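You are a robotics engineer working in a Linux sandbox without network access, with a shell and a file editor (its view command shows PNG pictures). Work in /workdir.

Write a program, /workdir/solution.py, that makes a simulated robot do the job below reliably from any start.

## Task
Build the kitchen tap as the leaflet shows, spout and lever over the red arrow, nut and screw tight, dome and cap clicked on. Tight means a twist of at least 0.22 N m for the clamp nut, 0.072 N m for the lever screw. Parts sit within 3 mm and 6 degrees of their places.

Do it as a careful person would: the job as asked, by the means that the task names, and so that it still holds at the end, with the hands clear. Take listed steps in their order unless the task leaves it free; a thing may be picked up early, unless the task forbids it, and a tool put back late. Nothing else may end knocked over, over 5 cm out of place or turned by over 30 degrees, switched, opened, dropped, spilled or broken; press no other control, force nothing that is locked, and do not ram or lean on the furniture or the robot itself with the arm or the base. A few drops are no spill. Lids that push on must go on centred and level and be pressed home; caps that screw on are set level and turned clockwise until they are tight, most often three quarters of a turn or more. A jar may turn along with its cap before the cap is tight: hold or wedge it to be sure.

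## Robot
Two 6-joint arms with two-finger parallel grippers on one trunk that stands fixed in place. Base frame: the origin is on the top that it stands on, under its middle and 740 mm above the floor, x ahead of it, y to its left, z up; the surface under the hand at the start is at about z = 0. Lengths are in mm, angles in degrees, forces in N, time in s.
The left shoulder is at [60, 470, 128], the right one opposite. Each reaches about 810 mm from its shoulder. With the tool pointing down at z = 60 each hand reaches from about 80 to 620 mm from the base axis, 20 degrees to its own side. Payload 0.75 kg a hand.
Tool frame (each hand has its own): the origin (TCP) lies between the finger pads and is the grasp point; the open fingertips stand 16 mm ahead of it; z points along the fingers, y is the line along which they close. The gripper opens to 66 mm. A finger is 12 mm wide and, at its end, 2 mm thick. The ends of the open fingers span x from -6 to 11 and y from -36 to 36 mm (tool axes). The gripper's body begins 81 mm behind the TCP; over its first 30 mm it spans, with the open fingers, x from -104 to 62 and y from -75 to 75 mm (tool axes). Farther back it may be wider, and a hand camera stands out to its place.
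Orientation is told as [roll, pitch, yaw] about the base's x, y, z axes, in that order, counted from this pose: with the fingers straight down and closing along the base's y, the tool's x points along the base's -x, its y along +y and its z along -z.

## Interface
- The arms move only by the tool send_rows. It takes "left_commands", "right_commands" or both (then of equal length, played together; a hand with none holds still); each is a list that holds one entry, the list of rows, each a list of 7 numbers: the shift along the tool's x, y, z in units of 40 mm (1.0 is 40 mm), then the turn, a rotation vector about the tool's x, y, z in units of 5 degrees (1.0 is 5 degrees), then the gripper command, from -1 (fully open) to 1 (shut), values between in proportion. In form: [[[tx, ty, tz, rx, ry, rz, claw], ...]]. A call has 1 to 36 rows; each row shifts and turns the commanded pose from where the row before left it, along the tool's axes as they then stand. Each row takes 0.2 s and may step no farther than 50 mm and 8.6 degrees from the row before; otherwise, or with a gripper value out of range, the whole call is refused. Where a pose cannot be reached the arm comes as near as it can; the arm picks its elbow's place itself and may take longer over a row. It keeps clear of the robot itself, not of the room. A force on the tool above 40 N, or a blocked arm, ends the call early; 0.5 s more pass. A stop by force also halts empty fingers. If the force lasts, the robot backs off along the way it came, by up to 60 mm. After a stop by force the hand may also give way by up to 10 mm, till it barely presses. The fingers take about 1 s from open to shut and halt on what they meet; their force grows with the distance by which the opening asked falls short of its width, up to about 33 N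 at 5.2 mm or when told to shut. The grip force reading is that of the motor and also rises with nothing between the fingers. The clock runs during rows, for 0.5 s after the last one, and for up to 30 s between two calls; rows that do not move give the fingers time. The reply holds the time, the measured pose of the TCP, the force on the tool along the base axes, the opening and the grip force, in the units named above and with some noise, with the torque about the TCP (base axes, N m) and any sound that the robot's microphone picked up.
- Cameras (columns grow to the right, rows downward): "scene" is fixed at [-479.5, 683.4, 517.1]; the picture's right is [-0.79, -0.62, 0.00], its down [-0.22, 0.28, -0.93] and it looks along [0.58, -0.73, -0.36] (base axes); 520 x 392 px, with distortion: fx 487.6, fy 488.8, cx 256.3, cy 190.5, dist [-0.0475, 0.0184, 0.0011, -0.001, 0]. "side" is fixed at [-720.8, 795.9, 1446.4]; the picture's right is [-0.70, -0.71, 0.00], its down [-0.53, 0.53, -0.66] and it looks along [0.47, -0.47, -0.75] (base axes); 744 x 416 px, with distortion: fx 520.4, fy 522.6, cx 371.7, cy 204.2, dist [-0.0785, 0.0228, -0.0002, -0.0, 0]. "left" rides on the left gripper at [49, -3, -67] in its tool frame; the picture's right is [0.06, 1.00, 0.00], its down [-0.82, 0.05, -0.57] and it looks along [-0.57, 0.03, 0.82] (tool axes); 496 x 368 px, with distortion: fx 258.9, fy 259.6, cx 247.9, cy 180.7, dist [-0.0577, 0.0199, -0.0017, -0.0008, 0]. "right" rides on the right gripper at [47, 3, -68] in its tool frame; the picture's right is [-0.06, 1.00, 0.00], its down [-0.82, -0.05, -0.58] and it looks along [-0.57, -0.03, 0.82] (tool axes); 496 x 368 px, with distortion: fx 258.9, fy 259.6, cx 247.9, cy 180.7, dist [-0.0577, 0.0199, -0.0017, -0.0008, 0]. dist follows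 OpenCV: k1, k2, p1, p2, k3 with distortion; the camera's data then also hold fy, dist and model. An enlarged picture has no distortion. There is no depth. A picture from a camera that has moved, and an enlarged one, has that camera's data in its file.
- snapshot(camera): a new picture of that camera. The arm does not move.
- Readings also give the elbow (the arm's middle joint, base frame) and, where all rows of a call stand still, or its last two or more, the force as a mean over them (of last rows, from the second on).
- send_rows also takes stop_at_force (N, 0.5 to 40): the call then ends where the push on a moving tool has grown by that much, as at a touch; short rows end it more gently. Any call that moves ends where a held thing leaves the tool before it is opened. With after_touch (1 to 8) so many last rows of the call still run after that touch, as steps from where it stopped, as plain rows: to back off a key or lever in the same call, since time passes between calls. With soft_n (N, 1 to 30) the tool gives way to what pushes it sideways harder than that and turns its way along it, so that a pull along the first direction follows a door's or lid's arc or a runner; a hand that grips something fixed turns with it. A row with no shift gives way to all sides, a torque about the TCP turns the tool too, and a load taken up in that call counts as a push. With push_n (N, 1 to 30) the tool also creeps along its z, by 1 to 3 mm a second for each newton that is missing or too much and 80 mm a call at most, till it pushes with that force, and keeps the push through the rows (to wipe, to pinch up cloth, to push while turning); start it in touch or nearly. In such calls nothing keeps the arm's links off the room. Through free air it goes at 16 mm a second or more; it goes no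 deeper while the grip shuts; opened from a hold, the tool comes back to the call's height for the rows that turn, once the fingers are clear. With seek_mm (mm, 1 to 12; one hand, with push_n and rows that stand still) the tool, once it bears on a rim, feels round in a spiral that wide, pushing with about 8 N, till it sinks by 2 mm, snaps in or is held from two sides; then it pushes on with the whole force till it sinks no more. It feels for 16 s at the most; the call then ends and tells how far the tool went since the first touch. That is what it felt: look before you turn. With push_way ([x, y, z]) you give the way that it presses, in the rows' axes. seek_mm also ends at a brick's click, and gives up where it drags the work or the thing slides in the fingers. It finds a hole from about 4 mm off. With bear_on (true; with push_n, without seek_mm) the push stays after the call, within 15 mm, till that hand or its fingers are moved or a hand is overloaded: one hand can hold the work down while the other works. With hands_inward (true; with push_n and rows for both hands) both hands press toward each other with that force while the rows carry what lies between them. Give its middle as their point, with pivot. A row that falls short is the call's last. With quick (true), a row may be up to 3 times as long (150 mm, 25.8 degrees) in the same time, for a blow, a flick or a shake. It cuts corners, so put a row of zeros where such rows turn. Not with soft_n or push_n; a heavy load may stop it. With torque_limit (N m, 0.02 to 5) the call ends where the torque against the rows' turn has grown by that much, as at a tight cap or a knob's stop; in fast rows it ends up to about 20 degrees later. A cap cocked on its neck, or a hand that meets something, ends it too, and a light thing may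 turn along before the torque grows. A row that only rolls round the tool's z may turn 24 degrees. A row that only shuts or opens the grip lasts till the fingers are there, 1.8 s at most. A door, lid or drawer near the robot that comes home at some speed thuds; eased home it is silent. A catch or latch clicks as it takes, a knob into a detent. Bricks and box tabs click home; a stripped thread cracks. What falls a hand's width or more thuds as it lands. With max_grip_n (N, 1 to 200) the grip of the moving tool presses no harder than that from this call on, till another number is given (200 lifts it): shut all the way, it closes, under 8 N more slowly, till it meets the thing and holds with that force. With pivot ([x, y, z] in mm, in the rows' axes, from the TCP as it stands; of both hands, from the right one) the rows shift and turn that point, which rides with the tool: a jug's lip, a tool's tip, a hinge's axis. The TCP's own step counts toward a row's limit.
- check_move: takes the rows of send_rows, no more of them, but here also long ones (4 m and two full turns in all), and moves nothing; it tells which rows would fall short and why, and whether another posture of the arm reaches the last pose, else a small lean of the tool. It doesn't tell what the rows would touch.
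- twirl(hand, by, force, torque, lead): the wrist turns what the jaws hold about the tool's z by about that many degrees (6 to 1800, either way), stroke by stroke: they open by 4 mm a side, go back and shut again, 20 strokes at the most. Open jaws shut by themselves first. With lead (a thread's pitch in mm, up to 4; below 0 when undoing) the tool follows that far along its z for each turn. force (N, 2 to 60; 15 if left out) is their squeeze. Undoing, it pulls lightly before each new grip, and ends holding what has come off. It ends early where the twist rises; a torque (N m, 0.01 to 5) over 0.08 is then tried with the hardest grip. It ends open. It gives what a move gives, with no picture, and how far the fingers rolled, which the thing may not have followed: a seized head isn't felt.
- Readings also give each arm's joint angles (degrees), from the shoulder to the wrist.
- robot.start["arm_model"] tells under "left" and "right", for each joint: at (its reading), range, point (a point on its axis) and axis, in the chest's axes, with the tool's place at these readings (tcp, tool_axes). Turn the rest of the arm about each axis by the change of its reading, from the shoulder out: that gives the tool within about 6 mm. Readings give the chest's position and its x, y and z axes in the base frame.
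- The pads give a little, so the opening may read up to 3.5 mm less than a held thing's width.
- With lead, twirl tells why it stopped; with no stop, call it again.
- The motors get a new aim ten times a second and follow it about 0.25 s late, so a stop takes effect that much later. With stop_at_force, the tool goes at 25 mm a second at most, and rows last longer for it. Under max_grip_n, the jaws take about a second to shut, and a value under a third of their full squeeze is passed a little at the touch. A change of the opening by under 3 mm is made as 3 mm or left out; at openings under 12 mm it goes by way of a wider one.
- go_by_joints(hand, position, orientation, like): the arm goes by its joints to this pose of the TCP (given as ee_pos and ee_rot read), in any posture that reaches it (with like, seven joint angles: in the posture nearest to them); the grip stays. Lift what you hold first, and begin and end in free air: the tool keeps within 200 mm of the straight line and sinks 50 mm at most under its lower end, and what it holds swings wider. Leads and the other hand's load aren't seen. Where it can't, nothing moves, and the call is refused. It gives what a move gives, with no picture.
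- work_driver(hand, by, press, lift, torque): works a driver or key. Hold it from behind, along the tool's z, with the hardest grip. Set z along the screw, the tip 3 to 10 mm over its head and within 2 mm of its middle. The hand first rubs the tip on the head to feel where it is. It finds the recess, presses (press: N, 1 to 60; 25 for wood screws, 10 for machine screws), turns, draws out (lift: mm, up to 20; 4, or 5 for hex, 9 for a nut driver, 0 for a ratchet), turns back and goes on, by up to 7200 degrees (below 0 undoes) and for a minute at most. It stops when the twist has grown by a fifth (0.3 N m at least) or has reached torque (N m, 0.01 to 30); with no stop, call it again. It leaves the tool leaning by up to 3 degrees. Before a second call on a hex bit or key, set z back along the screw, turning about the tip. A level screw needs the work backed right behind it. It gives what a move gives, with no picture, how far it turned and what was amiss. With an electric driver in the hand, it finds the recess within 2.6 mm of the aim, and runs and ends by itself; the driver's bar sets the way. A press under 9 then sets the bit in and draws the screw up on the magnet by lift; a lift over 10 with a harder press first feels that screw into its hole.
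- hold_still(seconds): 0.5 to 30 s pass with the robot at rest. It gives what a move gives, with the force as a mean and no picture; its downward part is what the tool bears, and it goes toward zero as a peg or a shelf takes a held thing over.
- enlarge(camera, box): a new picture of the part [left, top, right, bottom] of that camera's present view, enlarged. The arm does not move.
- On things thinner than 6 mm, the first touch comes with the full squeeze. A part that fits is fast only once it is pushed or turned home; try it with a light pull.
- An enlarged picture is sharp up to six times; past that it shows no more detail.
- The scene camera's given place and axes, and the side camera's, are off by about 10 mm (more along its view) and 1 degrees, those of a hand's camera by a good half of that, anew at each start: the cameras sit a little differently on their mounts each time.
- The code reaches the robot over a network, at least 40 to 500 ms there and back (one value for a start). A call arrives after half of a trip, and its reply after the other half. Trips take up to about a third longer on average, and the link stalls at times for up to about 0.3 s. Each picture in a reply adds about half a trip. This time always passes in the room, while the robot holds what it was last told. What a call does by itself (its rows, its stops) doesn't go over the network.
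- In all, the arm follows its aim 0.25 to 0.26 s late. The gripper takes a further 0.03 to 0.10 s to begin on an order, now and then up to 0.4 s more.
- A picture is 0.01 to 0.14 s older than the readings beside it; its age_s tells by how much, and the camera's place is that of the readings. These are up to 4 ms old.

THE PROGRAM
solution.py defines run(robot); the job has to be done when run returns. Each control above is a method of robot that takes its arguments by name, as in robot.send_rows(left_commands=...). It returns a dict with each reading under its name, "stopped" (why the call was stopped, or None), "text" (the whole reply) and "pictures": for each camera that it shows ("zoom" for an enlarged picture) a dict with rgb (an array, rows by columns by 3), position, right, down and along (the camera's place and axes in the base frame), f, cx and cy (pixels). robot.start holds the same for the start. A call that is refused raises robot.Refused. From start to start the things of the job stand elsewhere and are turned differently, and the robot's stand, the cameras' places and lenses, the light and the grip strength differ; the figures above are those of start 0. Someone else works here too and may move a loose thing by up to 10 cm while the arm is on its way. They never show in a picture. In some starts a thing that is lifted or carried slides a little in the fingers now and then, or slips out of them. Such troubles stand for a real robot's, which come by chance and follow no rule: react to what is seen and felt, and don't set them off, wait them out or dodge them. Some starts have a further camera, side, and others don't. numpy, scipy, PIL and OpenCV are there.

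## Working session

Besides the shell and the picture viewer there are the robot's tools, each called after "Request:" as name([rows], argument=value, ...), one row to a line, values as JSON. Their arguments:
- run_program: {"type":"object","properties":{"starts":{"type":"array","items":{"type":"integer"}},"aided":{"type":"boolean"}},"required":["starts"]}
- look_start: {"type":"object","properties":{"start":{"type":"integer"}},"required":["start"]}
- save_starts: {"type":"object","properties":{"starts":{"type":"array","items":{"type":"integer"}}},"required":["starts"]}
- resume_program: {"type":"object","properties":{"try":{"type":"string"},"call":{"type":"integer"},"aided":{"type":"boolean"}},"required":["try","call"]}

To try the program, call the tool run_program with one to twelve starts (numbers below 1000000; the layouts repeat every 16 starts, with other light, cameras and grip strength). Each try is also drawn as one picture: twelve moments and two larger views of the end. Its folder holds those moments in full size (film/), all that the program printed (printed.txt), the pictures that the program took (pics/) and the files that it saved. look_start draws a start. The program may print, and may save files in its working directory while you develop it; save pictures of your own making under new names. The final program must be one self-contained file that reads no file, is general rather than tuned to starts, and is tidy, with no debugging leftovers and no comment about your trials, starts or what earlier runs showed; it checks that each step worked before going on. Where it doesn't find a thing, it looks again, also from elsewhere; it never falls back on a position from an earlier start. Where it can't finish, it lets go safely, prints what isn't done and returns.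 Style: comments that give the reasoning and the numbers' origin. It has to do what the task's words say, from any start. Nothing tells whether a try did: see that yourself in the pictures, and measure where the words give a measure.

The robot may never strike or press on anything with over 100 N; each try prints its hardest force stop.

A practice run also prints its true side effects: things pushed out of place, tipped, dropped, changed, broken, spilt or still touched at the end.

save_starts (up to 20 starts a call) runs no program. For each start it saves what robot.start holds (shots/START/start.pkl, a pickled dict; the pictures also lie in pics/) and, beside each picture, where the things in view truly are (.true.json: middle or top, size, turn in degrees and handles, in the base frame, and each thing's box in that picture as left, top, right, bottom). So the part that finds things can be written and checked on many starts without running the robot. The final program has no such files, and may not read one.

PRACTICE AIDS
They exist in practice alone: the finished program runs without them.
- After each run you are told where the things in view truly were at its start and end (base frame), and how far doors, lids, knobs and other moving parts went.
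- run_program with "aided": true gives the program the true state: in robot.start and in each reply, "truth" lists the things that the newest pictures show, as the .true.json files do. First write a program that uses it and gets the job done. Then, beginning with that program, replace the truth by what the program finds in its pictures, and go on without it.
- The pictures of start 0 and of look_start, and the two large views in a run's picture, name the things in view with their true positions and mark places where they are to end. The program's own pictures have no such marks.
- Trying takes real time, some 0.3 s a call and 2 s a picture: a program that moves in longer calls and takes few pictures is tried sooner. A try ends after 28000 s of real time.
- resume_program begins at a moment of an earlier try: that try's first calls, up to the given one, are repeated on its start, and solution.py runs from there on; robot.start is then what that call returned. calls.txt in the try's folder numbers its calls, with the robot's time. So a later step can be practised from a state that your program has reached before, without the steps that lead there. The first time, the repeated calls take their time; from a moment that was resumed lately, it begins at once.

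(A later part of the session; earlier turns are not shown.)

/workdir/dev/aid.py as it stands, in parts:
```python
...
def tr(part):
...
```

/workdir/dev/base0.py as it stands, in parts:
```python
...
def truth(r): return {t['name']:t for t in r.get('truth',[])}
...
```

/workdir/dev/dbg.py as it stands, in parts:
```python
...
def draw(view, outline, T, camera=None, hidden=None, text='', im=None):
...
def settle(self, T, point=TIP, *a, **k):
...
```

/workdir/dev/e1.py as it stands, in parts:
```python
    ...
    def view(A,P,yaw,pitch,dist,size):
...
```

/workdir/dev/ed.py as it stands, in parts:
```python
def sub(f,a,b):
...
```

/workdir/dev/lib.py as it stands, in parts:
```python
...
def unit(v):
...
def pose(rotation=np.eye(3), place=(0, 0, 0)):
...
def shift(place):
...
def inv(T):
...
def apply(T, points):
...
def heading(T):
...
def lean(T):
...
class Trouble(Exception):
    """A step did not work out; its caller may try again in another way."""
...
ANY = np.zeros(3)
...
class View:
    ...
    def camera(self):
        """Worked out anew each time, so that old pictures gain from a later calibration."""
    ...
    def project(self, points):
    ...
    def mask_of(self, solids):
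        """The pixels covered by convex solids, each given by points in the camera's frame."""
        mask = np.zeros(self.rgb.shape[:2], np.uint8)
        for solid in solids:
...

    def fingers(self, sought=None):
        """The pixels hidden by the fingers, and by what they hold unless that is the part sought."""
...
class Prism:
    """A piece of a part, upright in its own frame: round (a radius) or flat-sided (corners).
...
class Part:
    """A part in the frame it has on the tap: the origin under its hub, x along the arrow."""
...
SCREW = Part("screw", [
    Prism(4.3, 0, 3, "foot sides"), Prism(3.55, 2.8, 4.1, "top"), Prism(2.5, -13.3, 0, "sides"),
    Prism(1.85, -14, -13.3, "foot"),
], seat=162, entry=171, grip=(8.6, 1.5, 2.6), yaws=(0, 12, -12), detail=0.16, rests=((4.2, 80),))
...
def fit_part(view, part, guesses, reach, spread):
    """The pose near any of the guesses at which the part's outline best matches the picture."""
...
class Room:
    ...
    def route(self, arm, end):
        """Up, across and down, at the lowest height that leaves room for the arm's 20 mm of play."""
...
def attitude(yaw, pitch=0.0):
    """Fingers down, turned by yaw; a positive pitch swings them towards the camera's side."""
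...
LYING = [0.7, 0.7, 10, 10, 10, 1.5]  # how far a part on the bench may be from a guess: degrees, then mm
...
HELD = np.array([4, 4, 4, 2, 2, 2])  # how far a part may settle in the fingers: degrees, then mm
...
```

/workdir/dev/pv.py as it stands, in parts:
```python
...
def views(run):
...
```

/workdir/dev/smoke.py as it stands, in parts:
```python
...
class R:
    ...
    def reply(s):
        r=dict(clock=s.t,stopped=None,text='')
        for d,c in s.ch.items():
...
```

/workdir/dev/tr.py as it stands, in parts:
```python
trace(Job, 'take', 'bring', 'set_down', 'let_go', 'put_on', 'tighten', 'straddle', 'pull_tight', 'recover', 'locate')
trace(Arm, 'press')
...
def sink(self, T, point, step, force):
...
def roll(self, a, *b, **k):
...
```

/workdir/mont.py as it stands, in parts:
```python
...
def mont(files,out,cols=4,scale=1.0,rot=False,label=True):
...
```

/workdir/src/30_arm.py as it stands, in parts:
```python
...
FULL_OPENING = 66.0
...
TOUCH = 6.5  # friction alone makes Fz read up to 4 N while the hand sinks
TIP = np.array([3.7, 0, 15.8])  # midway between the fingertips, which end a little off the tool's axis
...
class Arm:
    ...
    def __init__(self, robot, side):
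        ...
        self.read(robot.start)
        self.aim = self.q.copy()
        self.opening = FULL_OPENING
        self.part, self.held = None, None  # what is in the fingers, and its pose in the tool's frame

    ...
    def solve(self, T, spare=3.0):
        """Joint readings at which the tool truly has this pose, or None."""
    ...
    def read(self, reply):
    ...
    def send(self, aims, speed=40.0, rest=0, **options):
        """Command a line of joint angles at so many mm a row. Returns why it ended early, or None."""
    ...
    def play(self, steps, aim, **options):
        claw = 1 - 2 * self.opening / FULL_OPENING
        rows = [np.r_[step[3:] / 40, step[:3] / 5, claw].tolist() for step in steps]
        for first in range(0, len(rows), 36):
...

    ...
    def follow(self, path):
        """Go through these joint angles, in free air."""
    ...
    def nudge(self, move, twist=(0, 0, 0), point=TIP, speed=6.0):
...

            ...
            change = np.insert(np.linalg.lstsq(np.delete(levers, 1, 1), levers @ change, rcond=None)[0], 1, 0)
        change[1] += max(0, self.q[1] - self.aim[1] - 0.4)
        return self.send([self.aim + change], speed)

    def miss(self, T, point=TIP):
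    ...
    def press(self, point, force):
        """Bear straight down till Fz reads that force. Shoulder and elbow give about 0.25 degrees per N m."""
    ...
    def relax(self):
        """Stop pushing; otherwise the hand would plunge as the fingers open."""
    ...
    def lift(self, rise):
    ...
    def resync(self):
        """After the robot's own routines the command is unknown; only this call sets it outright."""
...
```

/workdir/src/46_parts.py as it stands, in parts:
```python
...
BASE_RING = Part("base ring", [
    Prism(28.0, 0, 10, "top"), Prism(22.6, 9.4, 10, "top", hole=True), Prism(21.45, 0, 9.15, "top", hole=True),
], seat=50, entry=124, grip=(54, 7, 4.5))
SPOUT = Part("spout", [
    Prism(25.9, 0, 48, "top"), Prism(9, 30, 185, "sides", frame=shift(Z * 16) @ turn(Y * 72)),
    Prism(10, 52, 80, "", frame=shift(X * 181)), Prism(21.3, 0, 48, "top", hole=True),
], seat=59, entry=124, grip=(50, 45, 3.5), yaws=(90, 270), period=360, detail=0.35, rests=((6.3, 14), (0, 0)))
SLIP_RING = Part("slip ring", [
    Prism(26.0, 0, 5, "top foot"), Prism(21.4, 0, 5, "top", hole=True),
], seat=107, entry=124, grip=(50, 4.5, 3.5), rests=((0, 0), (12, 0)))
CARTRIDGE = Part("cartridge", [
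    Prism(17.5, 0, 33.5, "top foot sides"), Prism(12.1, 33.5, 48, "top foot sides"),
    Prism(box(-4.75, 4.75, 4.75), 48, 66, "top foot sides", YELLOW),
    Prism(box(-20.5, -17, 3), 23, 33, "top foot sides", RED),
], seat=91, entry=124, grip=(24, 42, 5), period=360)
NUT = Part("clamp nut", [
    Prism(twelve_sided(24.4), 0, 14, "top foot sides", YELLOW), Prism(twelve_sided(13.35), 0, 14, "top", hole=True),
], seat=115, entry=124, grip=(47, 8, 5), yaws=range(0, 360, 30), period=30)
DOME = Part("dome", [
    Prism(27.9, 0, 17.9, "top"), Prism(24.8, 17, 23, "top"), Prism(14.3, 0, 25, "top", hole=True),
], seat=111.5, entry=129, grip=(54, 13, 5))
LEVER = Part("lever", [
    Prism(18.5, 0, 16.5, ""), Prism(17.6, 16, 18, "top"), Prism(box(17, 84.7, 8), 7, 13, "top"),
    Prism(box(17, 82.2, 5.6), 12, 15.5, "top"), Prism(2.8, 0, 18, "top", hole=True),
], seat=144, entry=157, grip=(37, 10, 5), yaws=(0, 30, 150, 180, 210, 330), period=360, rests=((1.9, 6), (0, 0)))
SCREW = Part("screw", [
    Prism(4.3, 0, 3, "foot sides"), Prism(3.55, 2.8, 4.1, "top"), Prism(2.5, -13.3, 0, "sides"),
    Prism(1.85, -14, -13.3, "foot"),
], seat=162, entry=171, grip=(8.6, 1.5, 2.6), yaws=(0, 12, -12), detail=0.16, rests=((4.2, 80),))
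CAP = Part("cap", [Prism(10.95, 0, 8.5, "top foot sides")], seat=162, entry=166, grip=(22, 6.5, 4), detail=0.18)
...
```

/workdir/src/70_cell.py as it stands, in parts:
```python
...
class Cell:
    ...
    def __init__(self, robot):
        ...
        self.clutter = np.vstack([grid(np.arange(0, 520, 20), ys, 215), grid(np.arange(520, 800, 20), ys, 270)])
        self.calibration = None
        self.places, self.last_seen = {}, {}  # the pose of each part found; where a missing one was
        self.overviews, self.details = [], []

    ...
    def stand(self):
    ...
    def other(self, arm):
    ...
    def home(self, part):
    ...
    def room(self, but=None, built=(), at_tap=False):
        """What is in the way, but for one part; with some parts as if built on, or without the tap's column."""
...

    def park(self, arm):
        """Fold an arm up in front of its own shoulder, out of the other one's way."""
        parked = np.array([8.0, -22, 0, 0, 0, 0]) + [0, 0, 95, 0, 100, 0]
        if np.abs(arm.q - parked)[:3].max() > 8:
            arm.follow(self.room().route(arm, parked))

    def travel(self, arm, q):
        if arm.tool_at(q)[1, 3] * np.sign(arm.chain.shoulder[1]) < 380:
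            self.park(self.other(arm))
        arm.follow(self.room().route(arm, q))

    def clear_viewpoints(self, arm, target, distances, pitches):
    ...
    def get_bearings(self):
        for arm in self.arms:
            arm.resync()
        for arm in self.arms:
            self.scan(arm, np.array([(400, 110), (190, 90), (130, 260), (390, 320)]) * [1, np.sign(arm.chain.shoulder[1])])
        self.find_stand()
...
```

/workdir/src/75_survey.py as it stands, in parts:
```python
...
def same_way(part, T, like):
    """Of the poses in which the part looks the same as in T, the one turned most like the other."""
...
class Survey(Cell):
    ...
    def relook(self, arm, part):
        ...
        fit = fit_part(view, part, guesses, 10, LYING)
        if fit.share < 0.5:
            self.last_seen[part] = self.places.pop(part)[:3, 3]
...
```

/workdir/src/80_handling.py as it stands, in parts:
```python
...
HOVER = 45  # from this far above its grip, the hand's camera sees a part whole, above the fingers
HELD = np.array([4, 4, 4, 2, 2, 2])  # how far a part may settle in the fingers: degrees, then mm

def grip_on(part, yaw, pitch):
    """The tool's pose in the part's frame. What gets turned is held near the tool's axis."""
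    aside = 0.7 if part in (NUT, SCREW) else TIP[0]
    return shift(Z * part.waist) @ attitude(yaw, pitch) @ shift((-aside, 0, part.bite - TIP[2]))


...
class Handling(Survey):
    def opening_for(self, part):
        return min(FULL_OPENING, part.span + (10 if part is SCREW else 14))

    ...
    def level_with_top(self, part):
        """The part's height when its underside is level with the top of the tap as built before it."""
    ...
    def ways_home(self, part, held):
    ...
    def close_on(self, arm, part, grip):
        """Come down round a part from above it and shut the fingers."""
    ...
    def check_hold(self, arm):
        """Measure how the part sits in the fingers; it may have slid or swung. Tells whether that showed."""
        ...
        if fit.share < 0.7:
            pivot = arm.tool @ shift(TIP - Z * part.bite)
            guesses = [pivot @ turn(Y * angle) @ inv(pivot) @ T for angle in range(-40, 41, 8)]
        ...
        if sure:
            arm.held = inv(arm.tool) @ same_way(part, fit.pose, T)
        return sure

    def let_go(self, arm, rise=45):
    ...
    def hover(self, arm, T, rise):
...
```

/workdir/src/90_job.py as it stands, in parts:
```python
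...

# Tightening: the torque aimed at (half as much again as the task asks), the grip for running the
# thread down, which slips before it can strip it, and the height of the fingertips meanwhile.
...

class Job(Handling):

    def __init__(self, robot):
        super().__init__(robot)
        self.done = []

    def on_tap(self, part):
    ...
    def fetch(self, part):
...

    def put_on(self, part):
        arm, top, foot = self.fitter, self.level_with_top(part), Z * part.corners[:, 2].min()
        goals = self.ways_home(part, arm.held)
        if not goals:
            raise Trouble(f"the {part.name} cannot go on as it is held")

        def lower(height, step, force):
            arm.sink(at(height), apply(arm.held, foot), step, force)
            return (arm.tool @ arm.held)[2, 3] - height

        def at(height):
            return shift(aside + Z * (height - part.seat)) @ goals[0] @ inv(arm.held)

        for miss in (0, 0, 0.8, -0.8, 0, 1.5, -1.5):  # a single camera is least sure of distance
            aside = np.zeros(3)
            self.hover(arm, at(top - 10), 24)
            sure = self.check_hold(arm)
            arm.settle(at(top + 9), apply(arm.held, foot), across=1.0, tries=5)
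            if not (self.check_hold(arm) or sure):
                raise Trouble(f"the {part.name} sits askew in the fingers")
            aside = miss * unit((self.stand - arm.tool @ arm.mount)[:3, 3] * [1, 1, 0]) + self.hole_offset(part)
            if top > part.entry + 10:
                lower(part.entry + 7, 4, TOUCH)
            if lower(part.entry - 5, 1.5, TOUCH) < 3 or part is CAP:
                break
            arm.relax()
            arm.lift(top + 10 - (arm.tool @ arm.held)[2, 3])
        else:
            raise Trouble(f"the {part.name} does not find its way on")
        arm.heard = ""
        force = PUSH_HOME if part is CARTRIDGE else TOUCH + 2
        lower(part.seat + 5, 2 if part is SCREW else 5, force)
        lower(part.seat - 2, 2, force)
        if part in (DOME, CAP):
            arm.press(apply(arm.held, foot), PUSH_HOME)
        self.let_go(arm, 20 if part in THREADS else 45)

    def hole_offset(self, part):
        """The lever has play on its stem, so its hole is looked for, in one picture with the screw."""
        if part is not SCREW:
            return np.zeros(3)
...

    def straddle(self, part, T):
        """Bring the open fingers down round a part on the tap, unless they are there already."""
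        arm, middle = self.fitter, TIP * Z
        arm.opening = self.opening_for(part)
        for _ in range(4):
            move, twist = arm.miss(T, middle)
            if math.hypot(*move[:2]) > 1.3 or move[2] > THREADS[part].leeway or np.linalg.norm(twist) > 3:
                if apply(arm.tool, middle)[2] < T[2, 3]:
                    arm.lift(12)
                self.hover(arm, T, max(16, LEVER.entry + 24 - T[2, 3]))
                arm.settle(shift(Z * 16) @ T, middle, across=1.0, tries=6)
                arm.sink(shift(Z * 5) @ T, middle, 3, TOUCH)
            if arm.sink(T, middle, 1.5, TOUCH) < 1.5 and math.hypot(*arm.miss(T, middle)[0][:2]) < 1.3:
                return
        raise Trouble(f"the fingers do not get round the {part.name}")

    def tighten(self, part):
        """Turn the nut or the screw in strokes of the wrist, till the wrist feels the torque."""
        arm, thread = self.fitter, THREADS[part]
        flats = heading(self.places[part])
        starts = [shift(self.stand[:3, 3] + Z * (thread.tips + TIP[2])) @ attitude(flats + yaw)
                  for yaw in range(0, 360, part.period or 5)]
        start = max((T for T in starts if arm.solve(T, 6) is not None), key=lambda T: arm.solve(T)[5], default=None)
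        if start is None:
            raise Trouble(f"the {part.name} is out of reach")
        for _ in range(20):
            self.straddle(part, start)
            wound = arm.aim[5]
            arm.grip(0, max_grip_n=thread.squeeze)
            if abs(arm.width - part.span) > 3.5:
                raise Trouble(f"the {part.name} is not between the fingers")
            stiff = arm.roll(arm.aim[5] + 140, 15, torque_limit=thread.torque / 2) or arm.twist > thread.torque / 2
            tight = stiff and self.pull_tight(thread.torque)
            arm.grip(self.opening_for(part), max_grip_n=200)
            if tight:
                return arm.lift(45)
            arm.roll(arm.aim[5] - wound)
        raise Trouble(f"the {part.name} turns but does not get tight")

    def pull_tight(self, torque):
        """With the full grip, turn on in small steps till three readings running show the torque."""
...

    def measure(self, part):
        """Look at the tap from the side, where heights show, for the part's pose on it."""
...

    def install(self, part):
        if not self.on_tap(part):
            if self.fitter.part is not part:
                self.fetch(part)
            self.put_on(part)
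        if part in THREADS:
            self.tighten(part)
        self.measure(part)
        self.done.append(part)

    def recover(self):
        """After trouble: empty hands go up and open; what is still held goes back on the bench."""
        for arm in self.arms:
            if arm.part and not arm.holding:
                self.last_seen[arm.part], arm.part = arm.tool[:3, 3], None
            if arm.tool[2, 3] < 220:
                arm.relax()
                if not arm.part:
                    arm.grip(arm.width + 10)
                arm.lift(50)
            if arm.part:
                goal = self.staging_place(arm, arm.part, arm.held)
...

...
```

View /workdir/v/a.png

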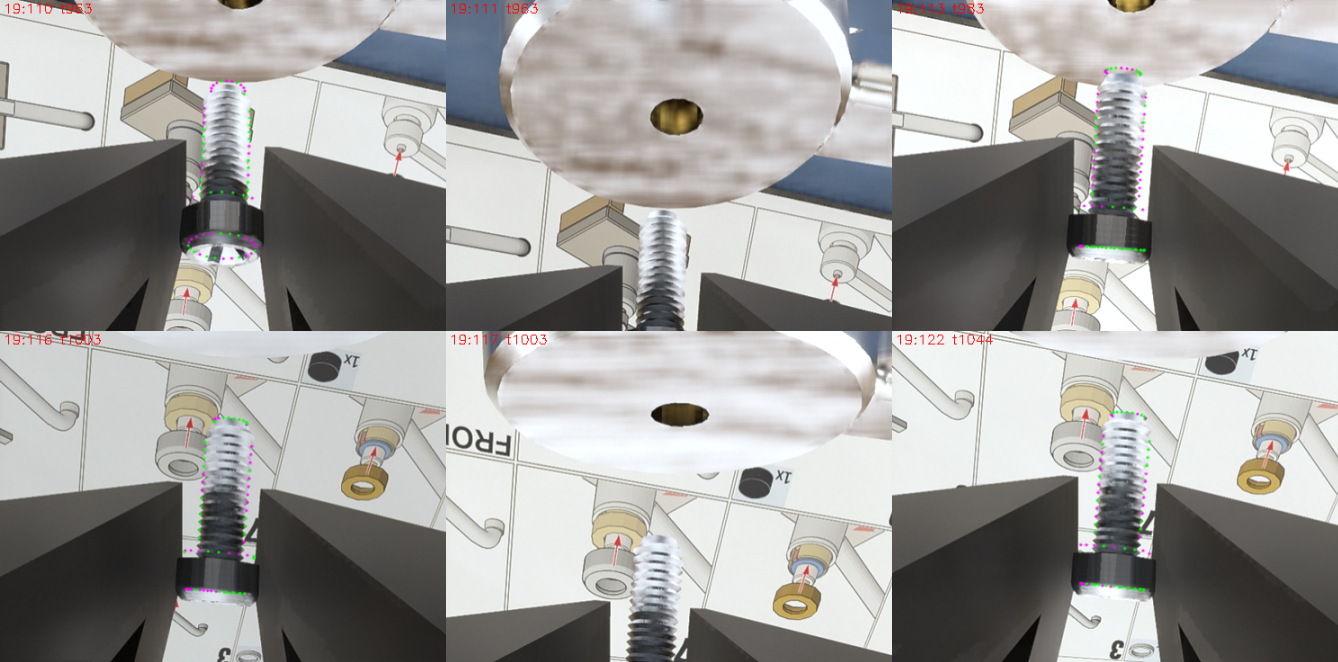

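```bash
cd /workdir && cat dev/dims.py; cat > dev/sv.py <<'E'
from pv import *
def screw_views():
    out=[]
    for run in sorted(glob.glob('runs/01[789]_*')):
        try: S,vs=views(run)
        except Exception as e: continue
        k=0
        for v in vs:
            f=[f for f in getattr(v,'fits',[]) if f[0]=='screw']
            if f and k<9 and (f[0][1][2,3]<20 or v.part is SCREW):
                v.run=run[5:]; v.T=f[0][1]; out.append(v); k+=1
    return out
if __name__=='__main__':
    for v in screw_views():
        t=v.truth['lever screw']; print(v.run,v.index,v.part is SCREW,(apply(v.T,[0,0,-5])-t['centre']).round(1),round(lean(v.T)),t['tilt'],[(round(f[2],2),f[3]) for f in v.fits][0])
E
python3 dev/sv.py | sed 's/np.float64//; s/  */ /g'
```

```text
"""fit part dimensions"""
from ol import *
from scipy.optimize import least_squares
def truth_pose(t,centre):
    return pose(rot(Z*t['yaw']),t['centre'])@shift(-np.array(centre,float))
def fitdims(make,p0,sp,items,reaches=(8,5,3,2,2),verbose=True):
    """items: list of (views, T, spread)"""
    p0=np.array(p0,float); n=len(p0)
    x0=np.r_[p0,np.zeros(6*len(items))]; x=x0.copy(); S=np.r_[np.broadcast_to(sp,n),np.concatenate([i[2] for i in items])]
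    for reach in reaches:
        part=make(*x[:n]); M=[]
        for k,(vs,T,_) in enumerate(items):
            Tk=T@from_six(x[n+6*k:n+6*k+6])
            for v in vs:
                cam=getattr(v,'cam',None); cam=v.camera if cam is None else cam
                o=Overlay(v,cam,part.outline,v.fingers()); pts,found,nr,cl=o.match(Tk,reach); eye=apply(inv(Tk),cam[:3,3])
                allp=np.concatenate([p.outline(eye).points for p in part.pieces if p.edges]); idx=cKDTree(allp).query(pts)[1]
                M.append((k,v,inv(cam),eye,allp,idx,found,nr,cl))
        def res(x):
            part=make(*x[:n]); o=[]
            for k,v,C,eye,allp,idx,found,nr,cl in M:
                a=np.concatenate([p.outline(eye).points for p in part.pieces if p.edges])
                pts=a[idx] if len(a)==len(allp) else a[cKDTree(a).query(allp[idx])[1]]
                o.append(cl*((v.pixels(apply(C@items[k][1]@from_six(x[n+6*k:n+6*k+6]),pts))-found)*nr).sum(1))
            return np.concatenate(o+[(x-x0)/S])
        r=least_squares(res,x,loss='cauchy',f_scale=.3*reach,max_nfev=8,diff_step=None); x=r.x
    part=make(*x[:n]); ims=[]; Ts=[]
    for k,(vs,T,_) in enumerate(items):
        Tk=T@from_six(x[n+6*k:n+6*k+6]); Ts.append(Tk)
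        ims+=[draw(v,part.outline,Tk,getattr(v,'cam',None)) for v in vs]
    if verbose: print(part.name,x[:n],'dpose',x[n:],'med',np.median(abs(r.fun)).round(2))
    return x[:n],Ts,ims
018_start16 74 False [ 1. 0.5 -1.1] 80 79 ((0.67), 57)
018_start16 75 False [ 1. 0.2 -1.3] 80 79 ((0.75), 41)
018_start16 76 True [ 0.6 -1.1 0. ] 80 80 ((0.58), 36)
018_start16 77 True [1.3 0.1 2.7] 3 4 ((0.37), 25)
018_start28 77 False [-0.5 -1.7 -0.1] 80 80 ((0.69), 68)
018_start28 78 False [-1.6 -1. -0.2] 79 80 ((0.59), 44)
018_start28 79 True [ 1.6 -2.4 2.7] 77 79 ((0.33), 10)
019_start16 84 False [ 1.3 0.4 -1.3] 80 79 ((0.66), 56)
019_start16 85 False [ 1.4 0.3 -1.1] 80 79 ((0.65), 31)
019_start16 86 True [ 1.3 -0.6 -1.2] 80 81 ((0.94), 61)
019_start16 87 True [ 0.7 -1.4 -0.6] 3 4 ((0.88), 57)
019_start16 88 True [ 0.8 -1.2 -0.9] 1 1 ((0.82), 53)
019_start19 99 False [ 1. -0.3 -0.6] 80 80 ((0.53), 45)
019_start19 100 False [-0.1 -1. -0.8] 80 80 ((0.65), 55)
019_start19 103 False [ 0.9 -0.6 -0.4] 80 80 ((0.52), 44)
019_start19 104 False [ 0.4 -1. -1. ] 79 80 ((0.64), 59)
019_start19 105 True [-0.2 -0.1 -2.3] 80 80 ((0.67), 46)
019_start19 106 True [ 0.2 1.2 -1. ] 78 78 ((0.73), 51)
019_start19 107 False [ 0.2 -0.3 -0.8] 80 80 ((0.69), 58)
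019_start19 108 True [-1. -0.8 -1.2] 80 80 ((0.79), 54)
019_start19 109 True [ 0.8 -0.1 -1.3] 4 4 ((0.54), 37)
019_start22 94 False [-4.8 -0.3 0.2] 80 80 ((0.44), 37)
019_start22 95 False [-6.4 -0.3 0.1] 80 80 ((0.49), 43)
019_start22 98 False [-4.6 -0.5 0.3] 80 80 ((0.42), 35)
019_start22 99 False [-6.4 -0.5 0.3] 80 80 ((0.46), 40)
019_start22 102 False [-4.7 -0.2 0.5] 80 80 ((0.49), 41)
019_start22 103 False [-6.5 -0.4 0.3] 80 80 ((0.45), 39)
019_start28 87 False [-0.4 -2. 0.1] 80 80 ((0.68), 64)
019_start28 88 False [-2.7 -1.2 0.9] 79 80 ((0.56), 40)
019_start28 89 True [-2.9 -0.7 -0.4] 79 79 ((0.91), 21)
019_start28 90 True [-1.7 -2.7 0.1] 82 81 ((0.86), 19)
019_start28 91 False [-2.9 -3.4 1.1] 80 80 ((0.55), 27)
019_start28 93 False [-2. -0.7 0.2] 80 80 ((0.53), 42)
019_start28 94 False [-2.1 -0.7 -0.3] 80 80 ((0.7), 31)
019_start28 95 True [-1.8 -0.3 -1.3] 78 78 ((0.44), 28)
019_start28 96 True [-1.1 -2.1 -1.2] 4 4 ((0.88), 58)
```

```bash
cd /workdir && export OMP_NUM_THREADS=1 && cat > /tmp/t.py <<'E'
import sys; sys.path.insert(0,'/workdir/dev')
from sv import *
vs=[v for v in screw_views() if not (v.run=='019_start22' and v.index>95)]
def mk(rs=2.5,detail=.16,rh=4.3,L=14,rt=1.85,top=4.1,mix=ANY):
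    return Part("screw",[Prism(rh,0,3,"foot sides"),Prism(3.55,2.8,top,"top"),Prism(rs,-L+.7,0,"sides",mix),Prism(rt,-L,-L+.7,"foot",mix)],162,171,(8.6,1.5,2.6),detail=detail)
def ev(p,show=False):
    out=[];ims=[]
    for v in vs:
        held=v.part is not None; v.part=p if held else None
        f=fit_part(v,p,[v.T],4,HELD/2.5 if held else LYING); out.append((held,f.share,f.count))
        if show:
            c=v.project(apply(f.pose,[0,0,-5])); s=np.linalg.norm(f.pose[:3,3]-v.camera[:3,3])/v.f/0.125
            w=copy.copy(v); M=np.array([[s,0,100-s*c[0]],[0,s,100-s*c[1]]]); w.rgb=cv2.warpAffine(v.rgb,M,(200,200)); w.f=v.f*s; w.centre=M@np.r_[v.centre,1]; w.size=np.array([200,200])
            ims.append(draw(w,p.outline,f.pose,hidden=w.fingers(p),text=f'{f.share:.2f}'))
    if show: mont(ims,'v/a.png',8,1)
    o=np.array(out); return [o[o[:,0]==h,1:].mean(0).round(2) for h in (0,1)]
for kw in [{},dict(rs=2.3),dict(detail=.2,rs=2.3),dict(detail=.25,rs=2.3),dict(detail=.32,rs=2.3),dict(detail=.25,rs=2.3,rh=4.4),dict(detail=.25,rs=2.3,rh=4.15),dict(detail=.25,rs=2.15),dict(detail=.25,rs=2.3,top=3.9),dict(detail=.25,rs=2.3,L=13.8)]: print(kw,ev(mk(**kw)))
ev(mk(detail=.25,rs=2.3),True)
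E
python3 /tmp/t.py
```

```text
{} [array([ 0.62, 47.67]), array([ 0.73, 41.36])]
{'rs': 2.3} [array([ 0.65, 51.28]), array([ 0.7 , 40.64])]
{'detail': 0.2, 'rs': 2.3} [array([ 0.67, 52.72]), array([ 0.68, 40.21])]
{'detail': 0.25, 'rs': 2.3} [array([ 0.7, 54.5]), array([ 0.71, 40.43])]
{'detail': 0.32, 'rs': 2.3} [array([ 0.69, 54.17]), array([ 0.72, 37.86])]
{'detail': 0.25, 'rs': 2.3, 'rh': 4.4} [array([ 0.69, 53.89]), array([ 0.72, 40.79])]
{'detail': 0.25, 'rs': 2.3, 'rh': 4.15} [array([ 0.67, 52.5 ]), array([ 0.69, 40.14])]
{'detail': 0.25, 'rs': 2.15} [array([ 0.69, 56.11]), array([ 0.68, 40.5 ])]
{'detail': 0.25, 'rs': 2.3, 'top': 3.9} [array([ 0.68, 53.39]), array([ 0.69, 39.36])]
{'detail': 0.25, 'rs': 2.3, 'L': 13.8} [array([ 0.69, 54.33]), array([ 0.73, 41.57])]
```

View /workdir/v/a.png

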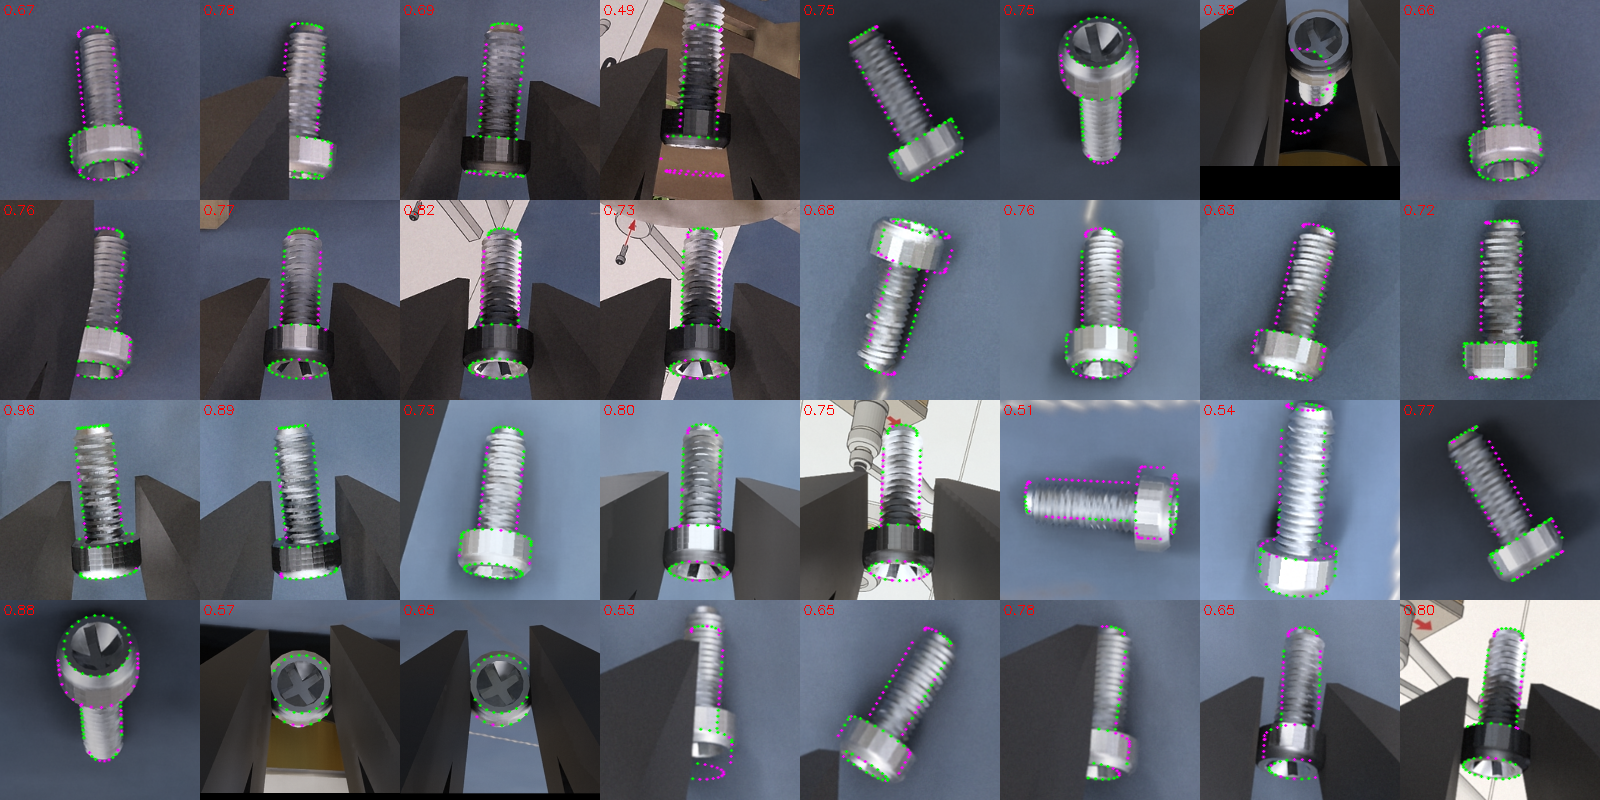

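```bash
cd /workdir && python3 - <<'E'
import sys; sys.path.insert(0,'/workdir/dev')
from ed import sub
A='src/30_arm.py'
sub(A,"""        self.aim = self.q.copy()
        self.opening = FULL_OPENING
""","""        self.aim, self.slack = self.q.copy(), True  # slack: the shoulder may be anywhere in its play
        self.opening = FULL_OPENING
""")
sub(A,"""        claw = 1 - 2 * self.opening / FULL_OPENING
""","""        self.slack = True
        claw = 1 - 2 * self.opening / FULL_OPENING
""")
sub(A,"""        change[1] += max(0, self.q[1] - self.aim[1] - 0.4)
        return self.send([self.aim + change], speed)
""","""        if self.slack:
            change[1] += max(0, self.q[1] - self.aim[1] - 0.4)
        why = self.send([self.aim + change], speed)
        self.slack = False
        return why
""")
C='src/70_cell.py'
sub(C,"""            arm.follow(self.room().route(arm, parked))
""","""            self.drive(arm, parked)
""")
sub(C,"""            self.park(self.other(arm))
        arm.follow(self.room().route(arm, q))
""","""            self.park(self.other(arm))
        self.drive(arm, q)
""")
sub(C,"""    def park(self, arm):
""","""    def drive(self, arm, q):
        if arm is not self.busy:  # a stop of one arm also resets the other one's command
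            self.busy = arm
            arm.resync()
        arm.follow(self.room().route(arm, q))

    def park(self, arm):
""")
sub(C,"        self.calibration = None\n","        self.calibration = self.busy = None\n")
sub(C,"""        for arm in self.arms:
            arm.resync()
        for arm in self.arms:
            self.scan""","""        for arm in self.arms:
            self.scan""")
P='src/46_parts.py'
sub(P,"""Prism(2.5, -13.3, 0, "sides"),
    Prism(1.85, -14, -13.3, "foot"),""","""Prism(2.3, -13.1, 0, "sides"),
    Prism(1.85, -13.8, -13.1, "foot"),""")
sub(P,"detail=0.16, ","")
H='src/80_handling.py'
sub(H,"part.span + (10 if part is SCREW else 14))","part.span + 16)")
sub(H,"pivot = arm.tool @ shift(TIP - Z * part.bite)","pivot = arm.tool @ shift(apply(arm.held, Z * part.waist))")
sub(H,"""            arm.held = inv(arm.tool) @ same_way(part, fit.pose, T)
""","""            was, now = (apply(P, Z * part.waist) - view.camera[:3, 3] for P in (T, fit.pose))
            back = (unit(now) * np.linalg.norm(was) - now) * (part is SCREW)  # too small to show its distance
            arm.held = inv(arm.tool) @ shift(back) @ same_way(part, fit.pose, T)
""")
sub('src/75_survey.py',"fit.share < 0.5","fit.share < 0.45")
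s=open('src/90_job.py').read()
a=s.index('# Tightening:'); b=s.index('class Job')
s=s[:a]+'''# Tightening: the torque that the task asks, the grip for running the thread down, which slips before
# it can strip it, the height of the fingertips meanwhile, and how far below that they may come.
Thread = collections.namedtuple("Thread", "torque squeeze tips leeway")
THREADS = {NUT: Thread(0.22, 10, 122, 7), SCREW: Thread(0.072, 25, 163.2, 2.5)}
WRIST_FRICTION = 0.025  # what the wrist reads while it turns freely
PUSH_HOME = 31  # push fits take up to 25 N, and friction adds to the reading
# Where the fingertips press a part down: how far apart they are, and the height of its top face there.
SHOULDERS = {BASE_RING: (48, 10), SPOUT: (46, 48), SLIP_RING: (46, 5), CARTRIDGE: (17, 48), DOME: (36, 24),
             LEVER: (16, 18), CAP: (0, 10.5)}


'''+s[b:]
a=s.index('    def put_on'); b=s.index('    def hole_offset')
s=s[:a]+'''    def put_on(self, part):
        arm, top, foot = self.fitter, self.level_with_top(part), Z * part.corners[:, 2].min()

        def lower(height, step, force):
            arm.sink(at(height), apply(arm.held, foot), step, force)
            return (arm.tool @ arm.held)[2, 3] - height

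        def at(height):
            return shift(aside + Z * (height - part.seat)) @ goals[0] @ inv(arm.held)

        for miss in (0, 0, 0.8, -0.8, 0, 1.5, -1.5):  # a single camera is least sure of distance
            aside, goals = np.zeros(3), self.ways_home(part, arm.held)
            if not goals:
                raise Trouble(f"the {part.name} cannot go on as it is held")
            self.hover(arm, at(top - 10), 24)
            sure = self.check_hold(arm)
            arm.settle(at(top + 9), apply(arm.held, foot), across=1.0, tries=5)
            if not (self.check_hold(arm) or sure):
                raise Trouble(f"the {part.name} sits askew in the fingers")
            sight = unit(apply(arm.tool @ arm.held, foot) - (arm.tool @ arm.mount)[:3, 3])
            aside = miss * unit(sight * [1, 1, 0]) + self.hole_offset(part)
            arm.heard = ""
            if top > part.entry + 10:
                lower(part.entry + 7, 4, TOUCH)
            if lower(part.entry - 5, 0.9 if part is SCREW else 1.5, TOUCH) < 3:
                break
            height = (arm.tool @ arm.held)[2, 3]
            if part is SCREW and height > part.entry - 2:
                # Its tip is on the lever now, which tells where on the line of sight it is.
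                farther = np.clip((top - 0.8 - height) / min(sight[2], -0.3), -2, 2)
                arm.held = inv(arm.tool) @ shift(sight * farther) @ arm.tool @ arm.held
            arm.relax()
            arm.lift(top + 10 - height)
        else:
            raise Trouble(f"the {part.name} does not find its way on")
        force = PUSH_HOME if part is CARTRIDGE else TOUCH + 2
        lower(part.seat + 5, 2 if part is SCREW else 5, force)
        lower(part.seat - 2, 2, force)
        if part in (DOME, CAP):
            arm.press(apply(arm.held, foot), PUSH_HOME)
        self.let_go(arm, 20 if part in THREADS else 45)

'''+s[b:]
a=s.index('    def straddle'); b=s.index('    def measure')
s=s[:a]+'''    def straddle(self, part, T):
        """Bring the open fingers down round a part on the tap, unless they are there already."""
        arm, middle = self.fitter, TIP * Z
        arm.opening = self.opening_for(part)
        for _ in range(4):
            move, twist = arm.miss(T, middle)
            if math.hypot(*move[:2]) > 1.5 or move[2] > THREADS[part].leeway or np.linalg.norm(twist) > 3:
                if apply(arm.tool, middle)[2] < T[2, 3]:
                    arm.lift(12)
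                self.hover(arm, T, max(16, LEVER.entry + 24 - T[2, 3]))
                arm.settle(shift(Z * 16) @ T, middle, across=1.0, tries=6)
                arm.sink(shift(Z * 5) @ T, middle, 3, TOUCH)
            if arm.sink(T, middle, 1.5, TOUCH) < 1.5 and math.hypot(*arm.miss(T, middle)[0][:2]) < 1.5:
                return
        raise Trouble(f"the fingers do not get round the {part.name}")

    def tighten(self, part):
        """Turn the nut or the screw in strokes of the wrist. Returns the highest twist that it bore."""
        arm, thread = self.fitter, THREADS[part]
        flats = heading(self.places[part])
        starts = [shift(self.stand[:3, 3] + Z * thread.tips) @ attitude(flats + yaw) @ shift((-OFF_AXIS, 0, -TIP[2]))
                  for yaw in range(0, 360, part.period or 5)]
        start = max((T for T in starts if arm.solve(T, 6) is not None), key=lambda T: arm.solve(T)[5], default=None)
        if start is None:
            raise Trouble(f"the {part.name} is out of reach")
        pulls = []  # the twists felt since it last turned freely
        for _ in range(30):  # the screw needs nine strokes of 300 degrees
            self.straddle(part, start)
            wound = arm.aim[5]
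            arm.grip(0, max_grip_n=thread.squeeze)
            if abs(arm.width - part.span) > 3.5:
                raise Trouble(f"the {part.name} is not between the fingers")
            if pulls or arm.roll(wound + 140, 15, torque_limit=0.8 * thread.torque) or arm.twist > thread.torque:
                twist = self.pull_tight(thread.torque)
                pulls = pulls + [twist] if twist else []
            lost = arm.width < part.span - 3.5
            arm.grip(self.opening_for(part), max_grip_n=200)
            if lost:  # fingers that snap off the head can turn it back
                pulls = pulls and [0]
                arm.lift(15)
            elif len(pulls) == 5 or max(pulls, default=0) > 1.4 * thread.torque:
                arm.lift(45)
                return max(pulls)
            arm.roll(arm.aim[5] - wound)
        raise Trouble(f"the {part.name} turns but does not get tight")

    def pull_tight(self, torque):
        """Turn on in small steps with the full grip. Returns the twist reached, or 0 if the thread runs freely.

        On the screw the fingers slip, and bite best as the head's corners pass, so this goes on for 60 degrees.
        """
        arm, felt, best = self.fitter, [], 0
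        arm.grip(0, max_grip_n=200)
        while len(felt) < 40 and best <= 1.4 * torque and arm.aim[5] > arm.chain.low[5] + 5:
            arm.roll(1.5)
            felt.append(arm.twist - WRIST_FRICTION)
            best = max(best, np.mean(felt[-5:]) - 0.04 / math.sqrt(len(felt[-5:])))  # less twice the noise
            if len(felt) > 6 and np.mean(felt[1:]) < 0.35 * torque:
                return 0
        return best

    def tamp(self, part):
        """Press a part home with the fingertips on its top."""
        arm, (arm.opening, height) = self.fitter, SHOULDERS[part]
        for yaw in part.yaws:
            grip = shift(Z * height) @ attitude(yaw) @ shift(-TIP)
            for goal in self.ways_home(part, inv(grip))[:1]:
                above = max(self.level_with_top(part) - height, self.places[part][2, 3]) - part.seat
                above += 28 if part is CARTRIDGE else 10  # clear of its stem
                self.hover(arm, goal @ grip, above + 10)
                arm.settle(shift(Z * above) @ goal @ grip, across=0.8, tries=6)
                arm.sink(shift(-2 * Z) @ goal @ grip, TIP, 2.5, 2 * TOUCH)
                arm.press(TIP, PUSH_HOME + 3)
                arm.relax()
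                return arm.lift(above + 30)
        raise Trouble(f"the {part.name} is out of reach")

    def align(self, part, angle):
        """Turn a part on the tap clockwise by a few degrees."""
        arm, T = self.fitter, self.places[part]
        grips = self.grips(arm, part, T, self.room(part, at_tap=True), True)
        if not grips:
            raise Trouble(f"the {part.name} is out of reach")
        arm.opening = self.opening_for(part)
        self.hover(arm, T @ grips[0], HOVER)
        self.close_on(arm, part, grips[0])
        goal = arm.q[5] - angle
        for _ in range(4):
            arm.roll(np.clip(arm.q[5] - goal, -4, 4))
            if abs(arm.q[5] - goal) < 0.4 or abs(arm.twist) > 0.3:
                break
        self.let_go(arm)

'''+s[b:]
a=s.index('    def install'); b=s.index('    def recover')
s=s[:a]+'''    def install(self, part):
        """Put a part on, unless it is there, and work on it till it is seen to be home."""
        arm = self.fitter
        if not self.on_tap(part):
            self.fetch(part)
            self.put_on(part)
        elif part in THREADS:
            self.measure(part)
        if part in THREADS:
            self.twists[part] = self.tighten(part)
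        for _ in range(3):
            off = self.measure(part)
            if part.period == 360 and abs(heading(off)) > 3:  # half of what the task allows, as for the height
                self.align(part, heading(off))
            elif off[2, 3] < 1.5 and (arm.clicked or part not in (DOME, CAP)):
                return self.done.append(part)
            elif part not in THREADS:
                self.tamp(part)
        raise Trouble(f"the {part.name} does not go home")

'''+s[b:]
s=s.replace("        self.done = []\n","        self.done, self.twists = [], {}\n")
open('src/90_job.py','w').write(s)
sub(H,"    aside = 0.7 if part in (NUT, SCREW) else TIP[0]","    aside = OFF_AXIS if part in (NUT, SCREW) else TIP[0]")
sub(H,"""HELD = np""","""OFF_AXIS = 1.0  # what gets turned is held this near the wrist's axis, just inside the fingertips' edge
HELD = np""")
sub(H,'''frame. What gets turned is held near the tool's axis."""''','''frame."""''')
sub(P,"seat=162, entry=171,","seat=162, entry=171.8,")
sub('dev/tr.py',"'recover', 'locate')","'recover', 'locate', 'tamp', 'align')")
E
python3 build.py dbg.py aid.py tr.py x2.py; OMP_NUM_THREADS=1 python3 dev/smoke.py 0
```

```text
    self.persist(self.install, part)
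    ~~~~~~~~~~~~^^^^^^^^^^^^^^^^^^^^
  File "/workdir/solution.py", line 1636, in persist
    raise last
  File "/workdir/solution.py", line 1633, in persist
    return step(part)
  File "/workdir/solution.py", line 1796, in install
    def install(self, part): log('=====', part.name, tr(part), f'#{D.calls}'); return _install(self, part)
                                                                                      ~~~~~~~~^^^^^^^^^^^^
  File "/workdir/solution.py", line 1610, in install
    raise Trouble(f"the {part.name} does not go home")
sol.Trouble: the dome does not go home

 915.8  cpu 21
CRASH stall
    raise Trouble(f"the {part.name} does not go home")
sol.Trouble: the dome does not go home
```

```bash
cd /workdir && python3 - <<'E'
import sys; sys.path.insert(0,'/workdir/dev')
from ed import sub
J='src/90_job.py'
sub(J,"height > part.entry - 2:","height > part.entry + 1:")
sub('src/46_parts.py',"entry=171.8","entry=171.3")
sub(J,"""        for _ in range(3):
            off = self.measure(part)""","""        for attempt in range(4):
            off = self.measure(part)""")
sub(J,"(arm.clicked or part not in (DOME, CAP)):","(arm.clicked or part not in (DOME, CAP) or attempt > 1):")
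sub('dev/smoke.py',"r=dict(clock=s.t,stopped=None,text='')","r=dict(clock=s.t,stopped=None,text='',heard='snap')")
E
python3 build.py dbg.py aid.py tr.py x2.py; OMP_NUM_THREADS=1 python3 dev/smoke.py 0
```

```text
 816.8  cpu 23
```

Request:
run_program(starts=[16,19,28,23], aided=true)

```text
start 16: the program ran to its end; ended at 1427 s after 1132 calls; force stops 2, the hardest at 40 N; side effects: none; picture: runs/022_start16/film.png
truly, at the start (base frame, mm): base ring middle [141.0, 1.0, 5.0], turned -170.0 degrees; tap spout middle [290.0, 313.0, 43.0], turned -90.0 degrees; slip ring middle [165.0, 322.0, 15.0], turned -89.0 degrees; tap cartridge middle [228.0, -172.0, 33.0], turned -131.0 degrees; tap lever middle [315.0, -24.0, 7.0], turned -67.0 degrees; clamp nut middle [339.0, 98.0, 7.0], turned 77.0 degrees; dome cover middle [39.0, -275.0, 12.0], turned 120.0 degrees; lever screw middle [152.0, 98.0, 4.0], turned -6.0 degrees; lever cap middle [241.0, -255.0, 5.0], turned 145.0 degrees; cross screwdriver middle [359.0, -185.0, 106.0], turned 92.0 degrees; leaflet middle [508.0, 69.0, 133.0], turned -84.0 degrees
truly, at the end (base frame, mm): base ring middle [230.0, 60.0, 55.0], turned 120.0 degrees; tap spout middle [230.0, 144.0, 101.0], turned -90.0 degrees; slip ring middle [230.0, 61.0, 109.0], turned -74.0 degrees; tap cartridge middle [230.0, 58.0, 124.0], turned -89.0 degrees; tap lever middle [229.0, 93.0, 151.0], turned -89.0 degrees; clamp nut middle [230.0, 60.0, 122.0], turned 47.0 degrees; dome cover middle [230.0, 60.0, 124.0], turned 120.0 degrees; lever cap middle [230.0, 61.0, 170.0], turned 74.0 degrees; cross screwdriver middle [359.0, -185.0, 106.0], turned 92.0 degrees; leaflet middle [508.0, 69.0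, 133.0], turned -84.0 degrees
CRASH     raise Trouble(f"the {part.name} does not go home")
<run_path>.Trouble: the cap does not go home

start 19: the program ran to its end; ended at 1352 s after 1003 calls; force stops 5, the hardest at 40 N; side effects: none; picture: runs/022_start19/film.png
truly, at the start (base frame, mm): base ring middle [215.0, -122.0, 5.0], turned -74.0 degrees; tap spout middle [373.0, 119.0, 28.0], turned 158.0 degrees; slip ring middle [215.0, 270.0, 15.0], turned -90.0 degrees; tap cartridge middle [496.0, -186.0, 33.0], turned -130.0 degrees; tap lever middle [361.0, -100.0, 7.0], turned -176.0 degrees; clamp nut middle [261.0, -264.0, 7.0], turned -49.0 degrees; dome cover middle [159.0, -267.0, 12.0], turned 29.0 degrees; lever screw middle [459.0, -76.0, 3.0], turned -22.0 degrees; lever cap middle [173.0, -32.0, 5.0], turned -104.0 degrees; cross screwdriver middle [409.0, -235.0, 106.0], turned 92.0 degrees; leaflet middle [606.0, 102.0, 133.0], turned -91.0 degrees
truly, at the end (base frame, mm): base ring middle [280.0, 10.0, 55.0], turned 120.0 degrees; tap spout middle [280.0, 94.0, 101.0], turned -90.0 degrees; slip ring middle [280.0, 10.0, 109.0], turned -59.0 degrees; tap cartridge middle [280.0, 9.0, 124.0], turned -91.0 degrees; tap lever middle [280.0, 44.0, 151.0], turned -91.0 degrees; clamp nut middle [280.0, 10.0, 122.0], turned -163.0 degrees; dome cover middle [280.0, 10.0, 124.0], turned 1.0 degrees; lever screw middle [280.0, 10.0, 160.0], turned -170.0 degrees; lever cap middle [280.0, 11.0, 169.0], turned -69.0 degrees; cross screwdriver middle [409.0, -235.0, 106.0], turned 92.0 degrees; leaflet middle [606.0, 102.0, 133.0], turned -91.0 degrees
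CRASH   raise Trouble(f"the {part.name} is not on the tap")
<run_path>.Trouble: the cap is not on the tap

start 28: the program ran to its end; ended at 1408 s after 915 calls; force stops 0; side effects: none; picture: runs/022_start28/film.png
truly, at the start (base frame, mm): base ring middle [155.0, 192.0, 5.0], turned 0.0 degrees; tap spout middle [340.0, 263.0, 43.0], turned -90.0 degrees; slip ring middle [215.0, 270.0, 15.0], turned -90.0 degrees; tap cartridge middle [426.0, 117.0, 33.0], turned 22.0 degrees; tap lever middle [397.0, -16.0, 7.0], turned 29.0 degrees; clamp nut middle [366.0, -356.0, 7.0], turned -152.0 degrees; dome cover middle [217.0, -118.0, 12.0], turned 3.0 degrees; lever screw middle [195.0, -7.0, 3.0], turned 70.0 degrees; lever cap middle [345.0, -255.0, 5.0], turned -147.0 degrees; cross screwdriver middle [409.0, -235.0, 106.0], turned 92.0 degrees; leaflet middle [597.0, 130.0, 133.0], turned -83.0 degrees
truly, at the end (base frame, mm): base ring middle [280.0, 10.0, 55.0], turned 0.0 degrees; tap spout middle [281.0, 94.0, 101.0], turned -90.0 degrees; slip ring middle [280.0, 11.0, 109.0], turned -46.0 degrees; tap cartridge middle [280.0, 8.0, 124.0], turned -90.0 degrees; tap lever middle [280.0, 44.0, 153.0], turned -90.0 degrees; clamp nut middle [280.0, 10.0, 122.0], turned -43.0 degrees; dome cover middle [280.0, 10.0, 124.0], turned 105.0 degrees; lever screw middle [280.0, 10.0, 157.0], turned 99.0 degrees; lever cap middle [280.0, 10.0, 167.0], turned 134.0 degrees; cross screwdriver middle [409.0, -235.0, 106.0], turned 92.0 degrees

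start 23: the program ran to its end; ended at 35 s after 21 calls; force stops 0; side effects: none; picture: runs/022_start23/film.png
truly, at the start (base frame, mm): base ring middle [422.0, 100.0, 5.0], turned 107.0 degrees; tap spout middle [340.0, 263.0, 43.0], turned -90.0 degrees; slip ring middle [215.0, 270.0, 15.0], turned -90.0 degrees; tap cartridge middle [117.0, -25.0, 33.0], turned -177.0 degrees; tap lever middle [497.0, -147.0, 7.0], turned 73.0 degrees; clamp nut middle [276.0, -249.0, 7.0], turned 71.0 degrees; dome cover middle [145.0, -238.0, 12.0], turned -166.0 degrees; lever screw middle [429.0, -336.0, 3.0], turned 94.0 degrees; lever cap middle [399.0, -21.0, 5.0], turned 118.0 degrees; cross screwdriver middle [409.0, -235.0, 106.0], turned 92.0 degrees; leaflet middle [588.0, 155.0, 133.0], turned -86.0 degrees
truly, at the end (base frame, mm): base ring middle [422.0, 100.0, 5.0], turned 107.0 degrees; tap spout middle [340.0, 263.0, 43.0], turned -90.0 degrees; slip ring middle [215.0, 270.0, 15.0], turned -90.0 degrees; tap cartridge middle [117.0, -25.0, 33.0], turned -177.0 degrees; tap lever middle [497.0, -147.0, 7.0], turned 73.0 degrees; clamp nut middle [276.0, -249.0, 7.0], turned 71.0 degrees; dome cover middle [145.0, -238.0, 12.0], turned -166.0 degrees; lever screw middle [429.0, -336.0, 3.0], turned 94.0 degrees; lever cap middle [399.0, -21.0, 5.0], turned 118.0 degrees; cross screwdriver middle [409.0, -235.0, 106.0], turned 92.0 degrees
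CRASH  tap body is nowhere in sight")
<run_path>.Trouble: the stand with the tap body is nowhere in sight
```

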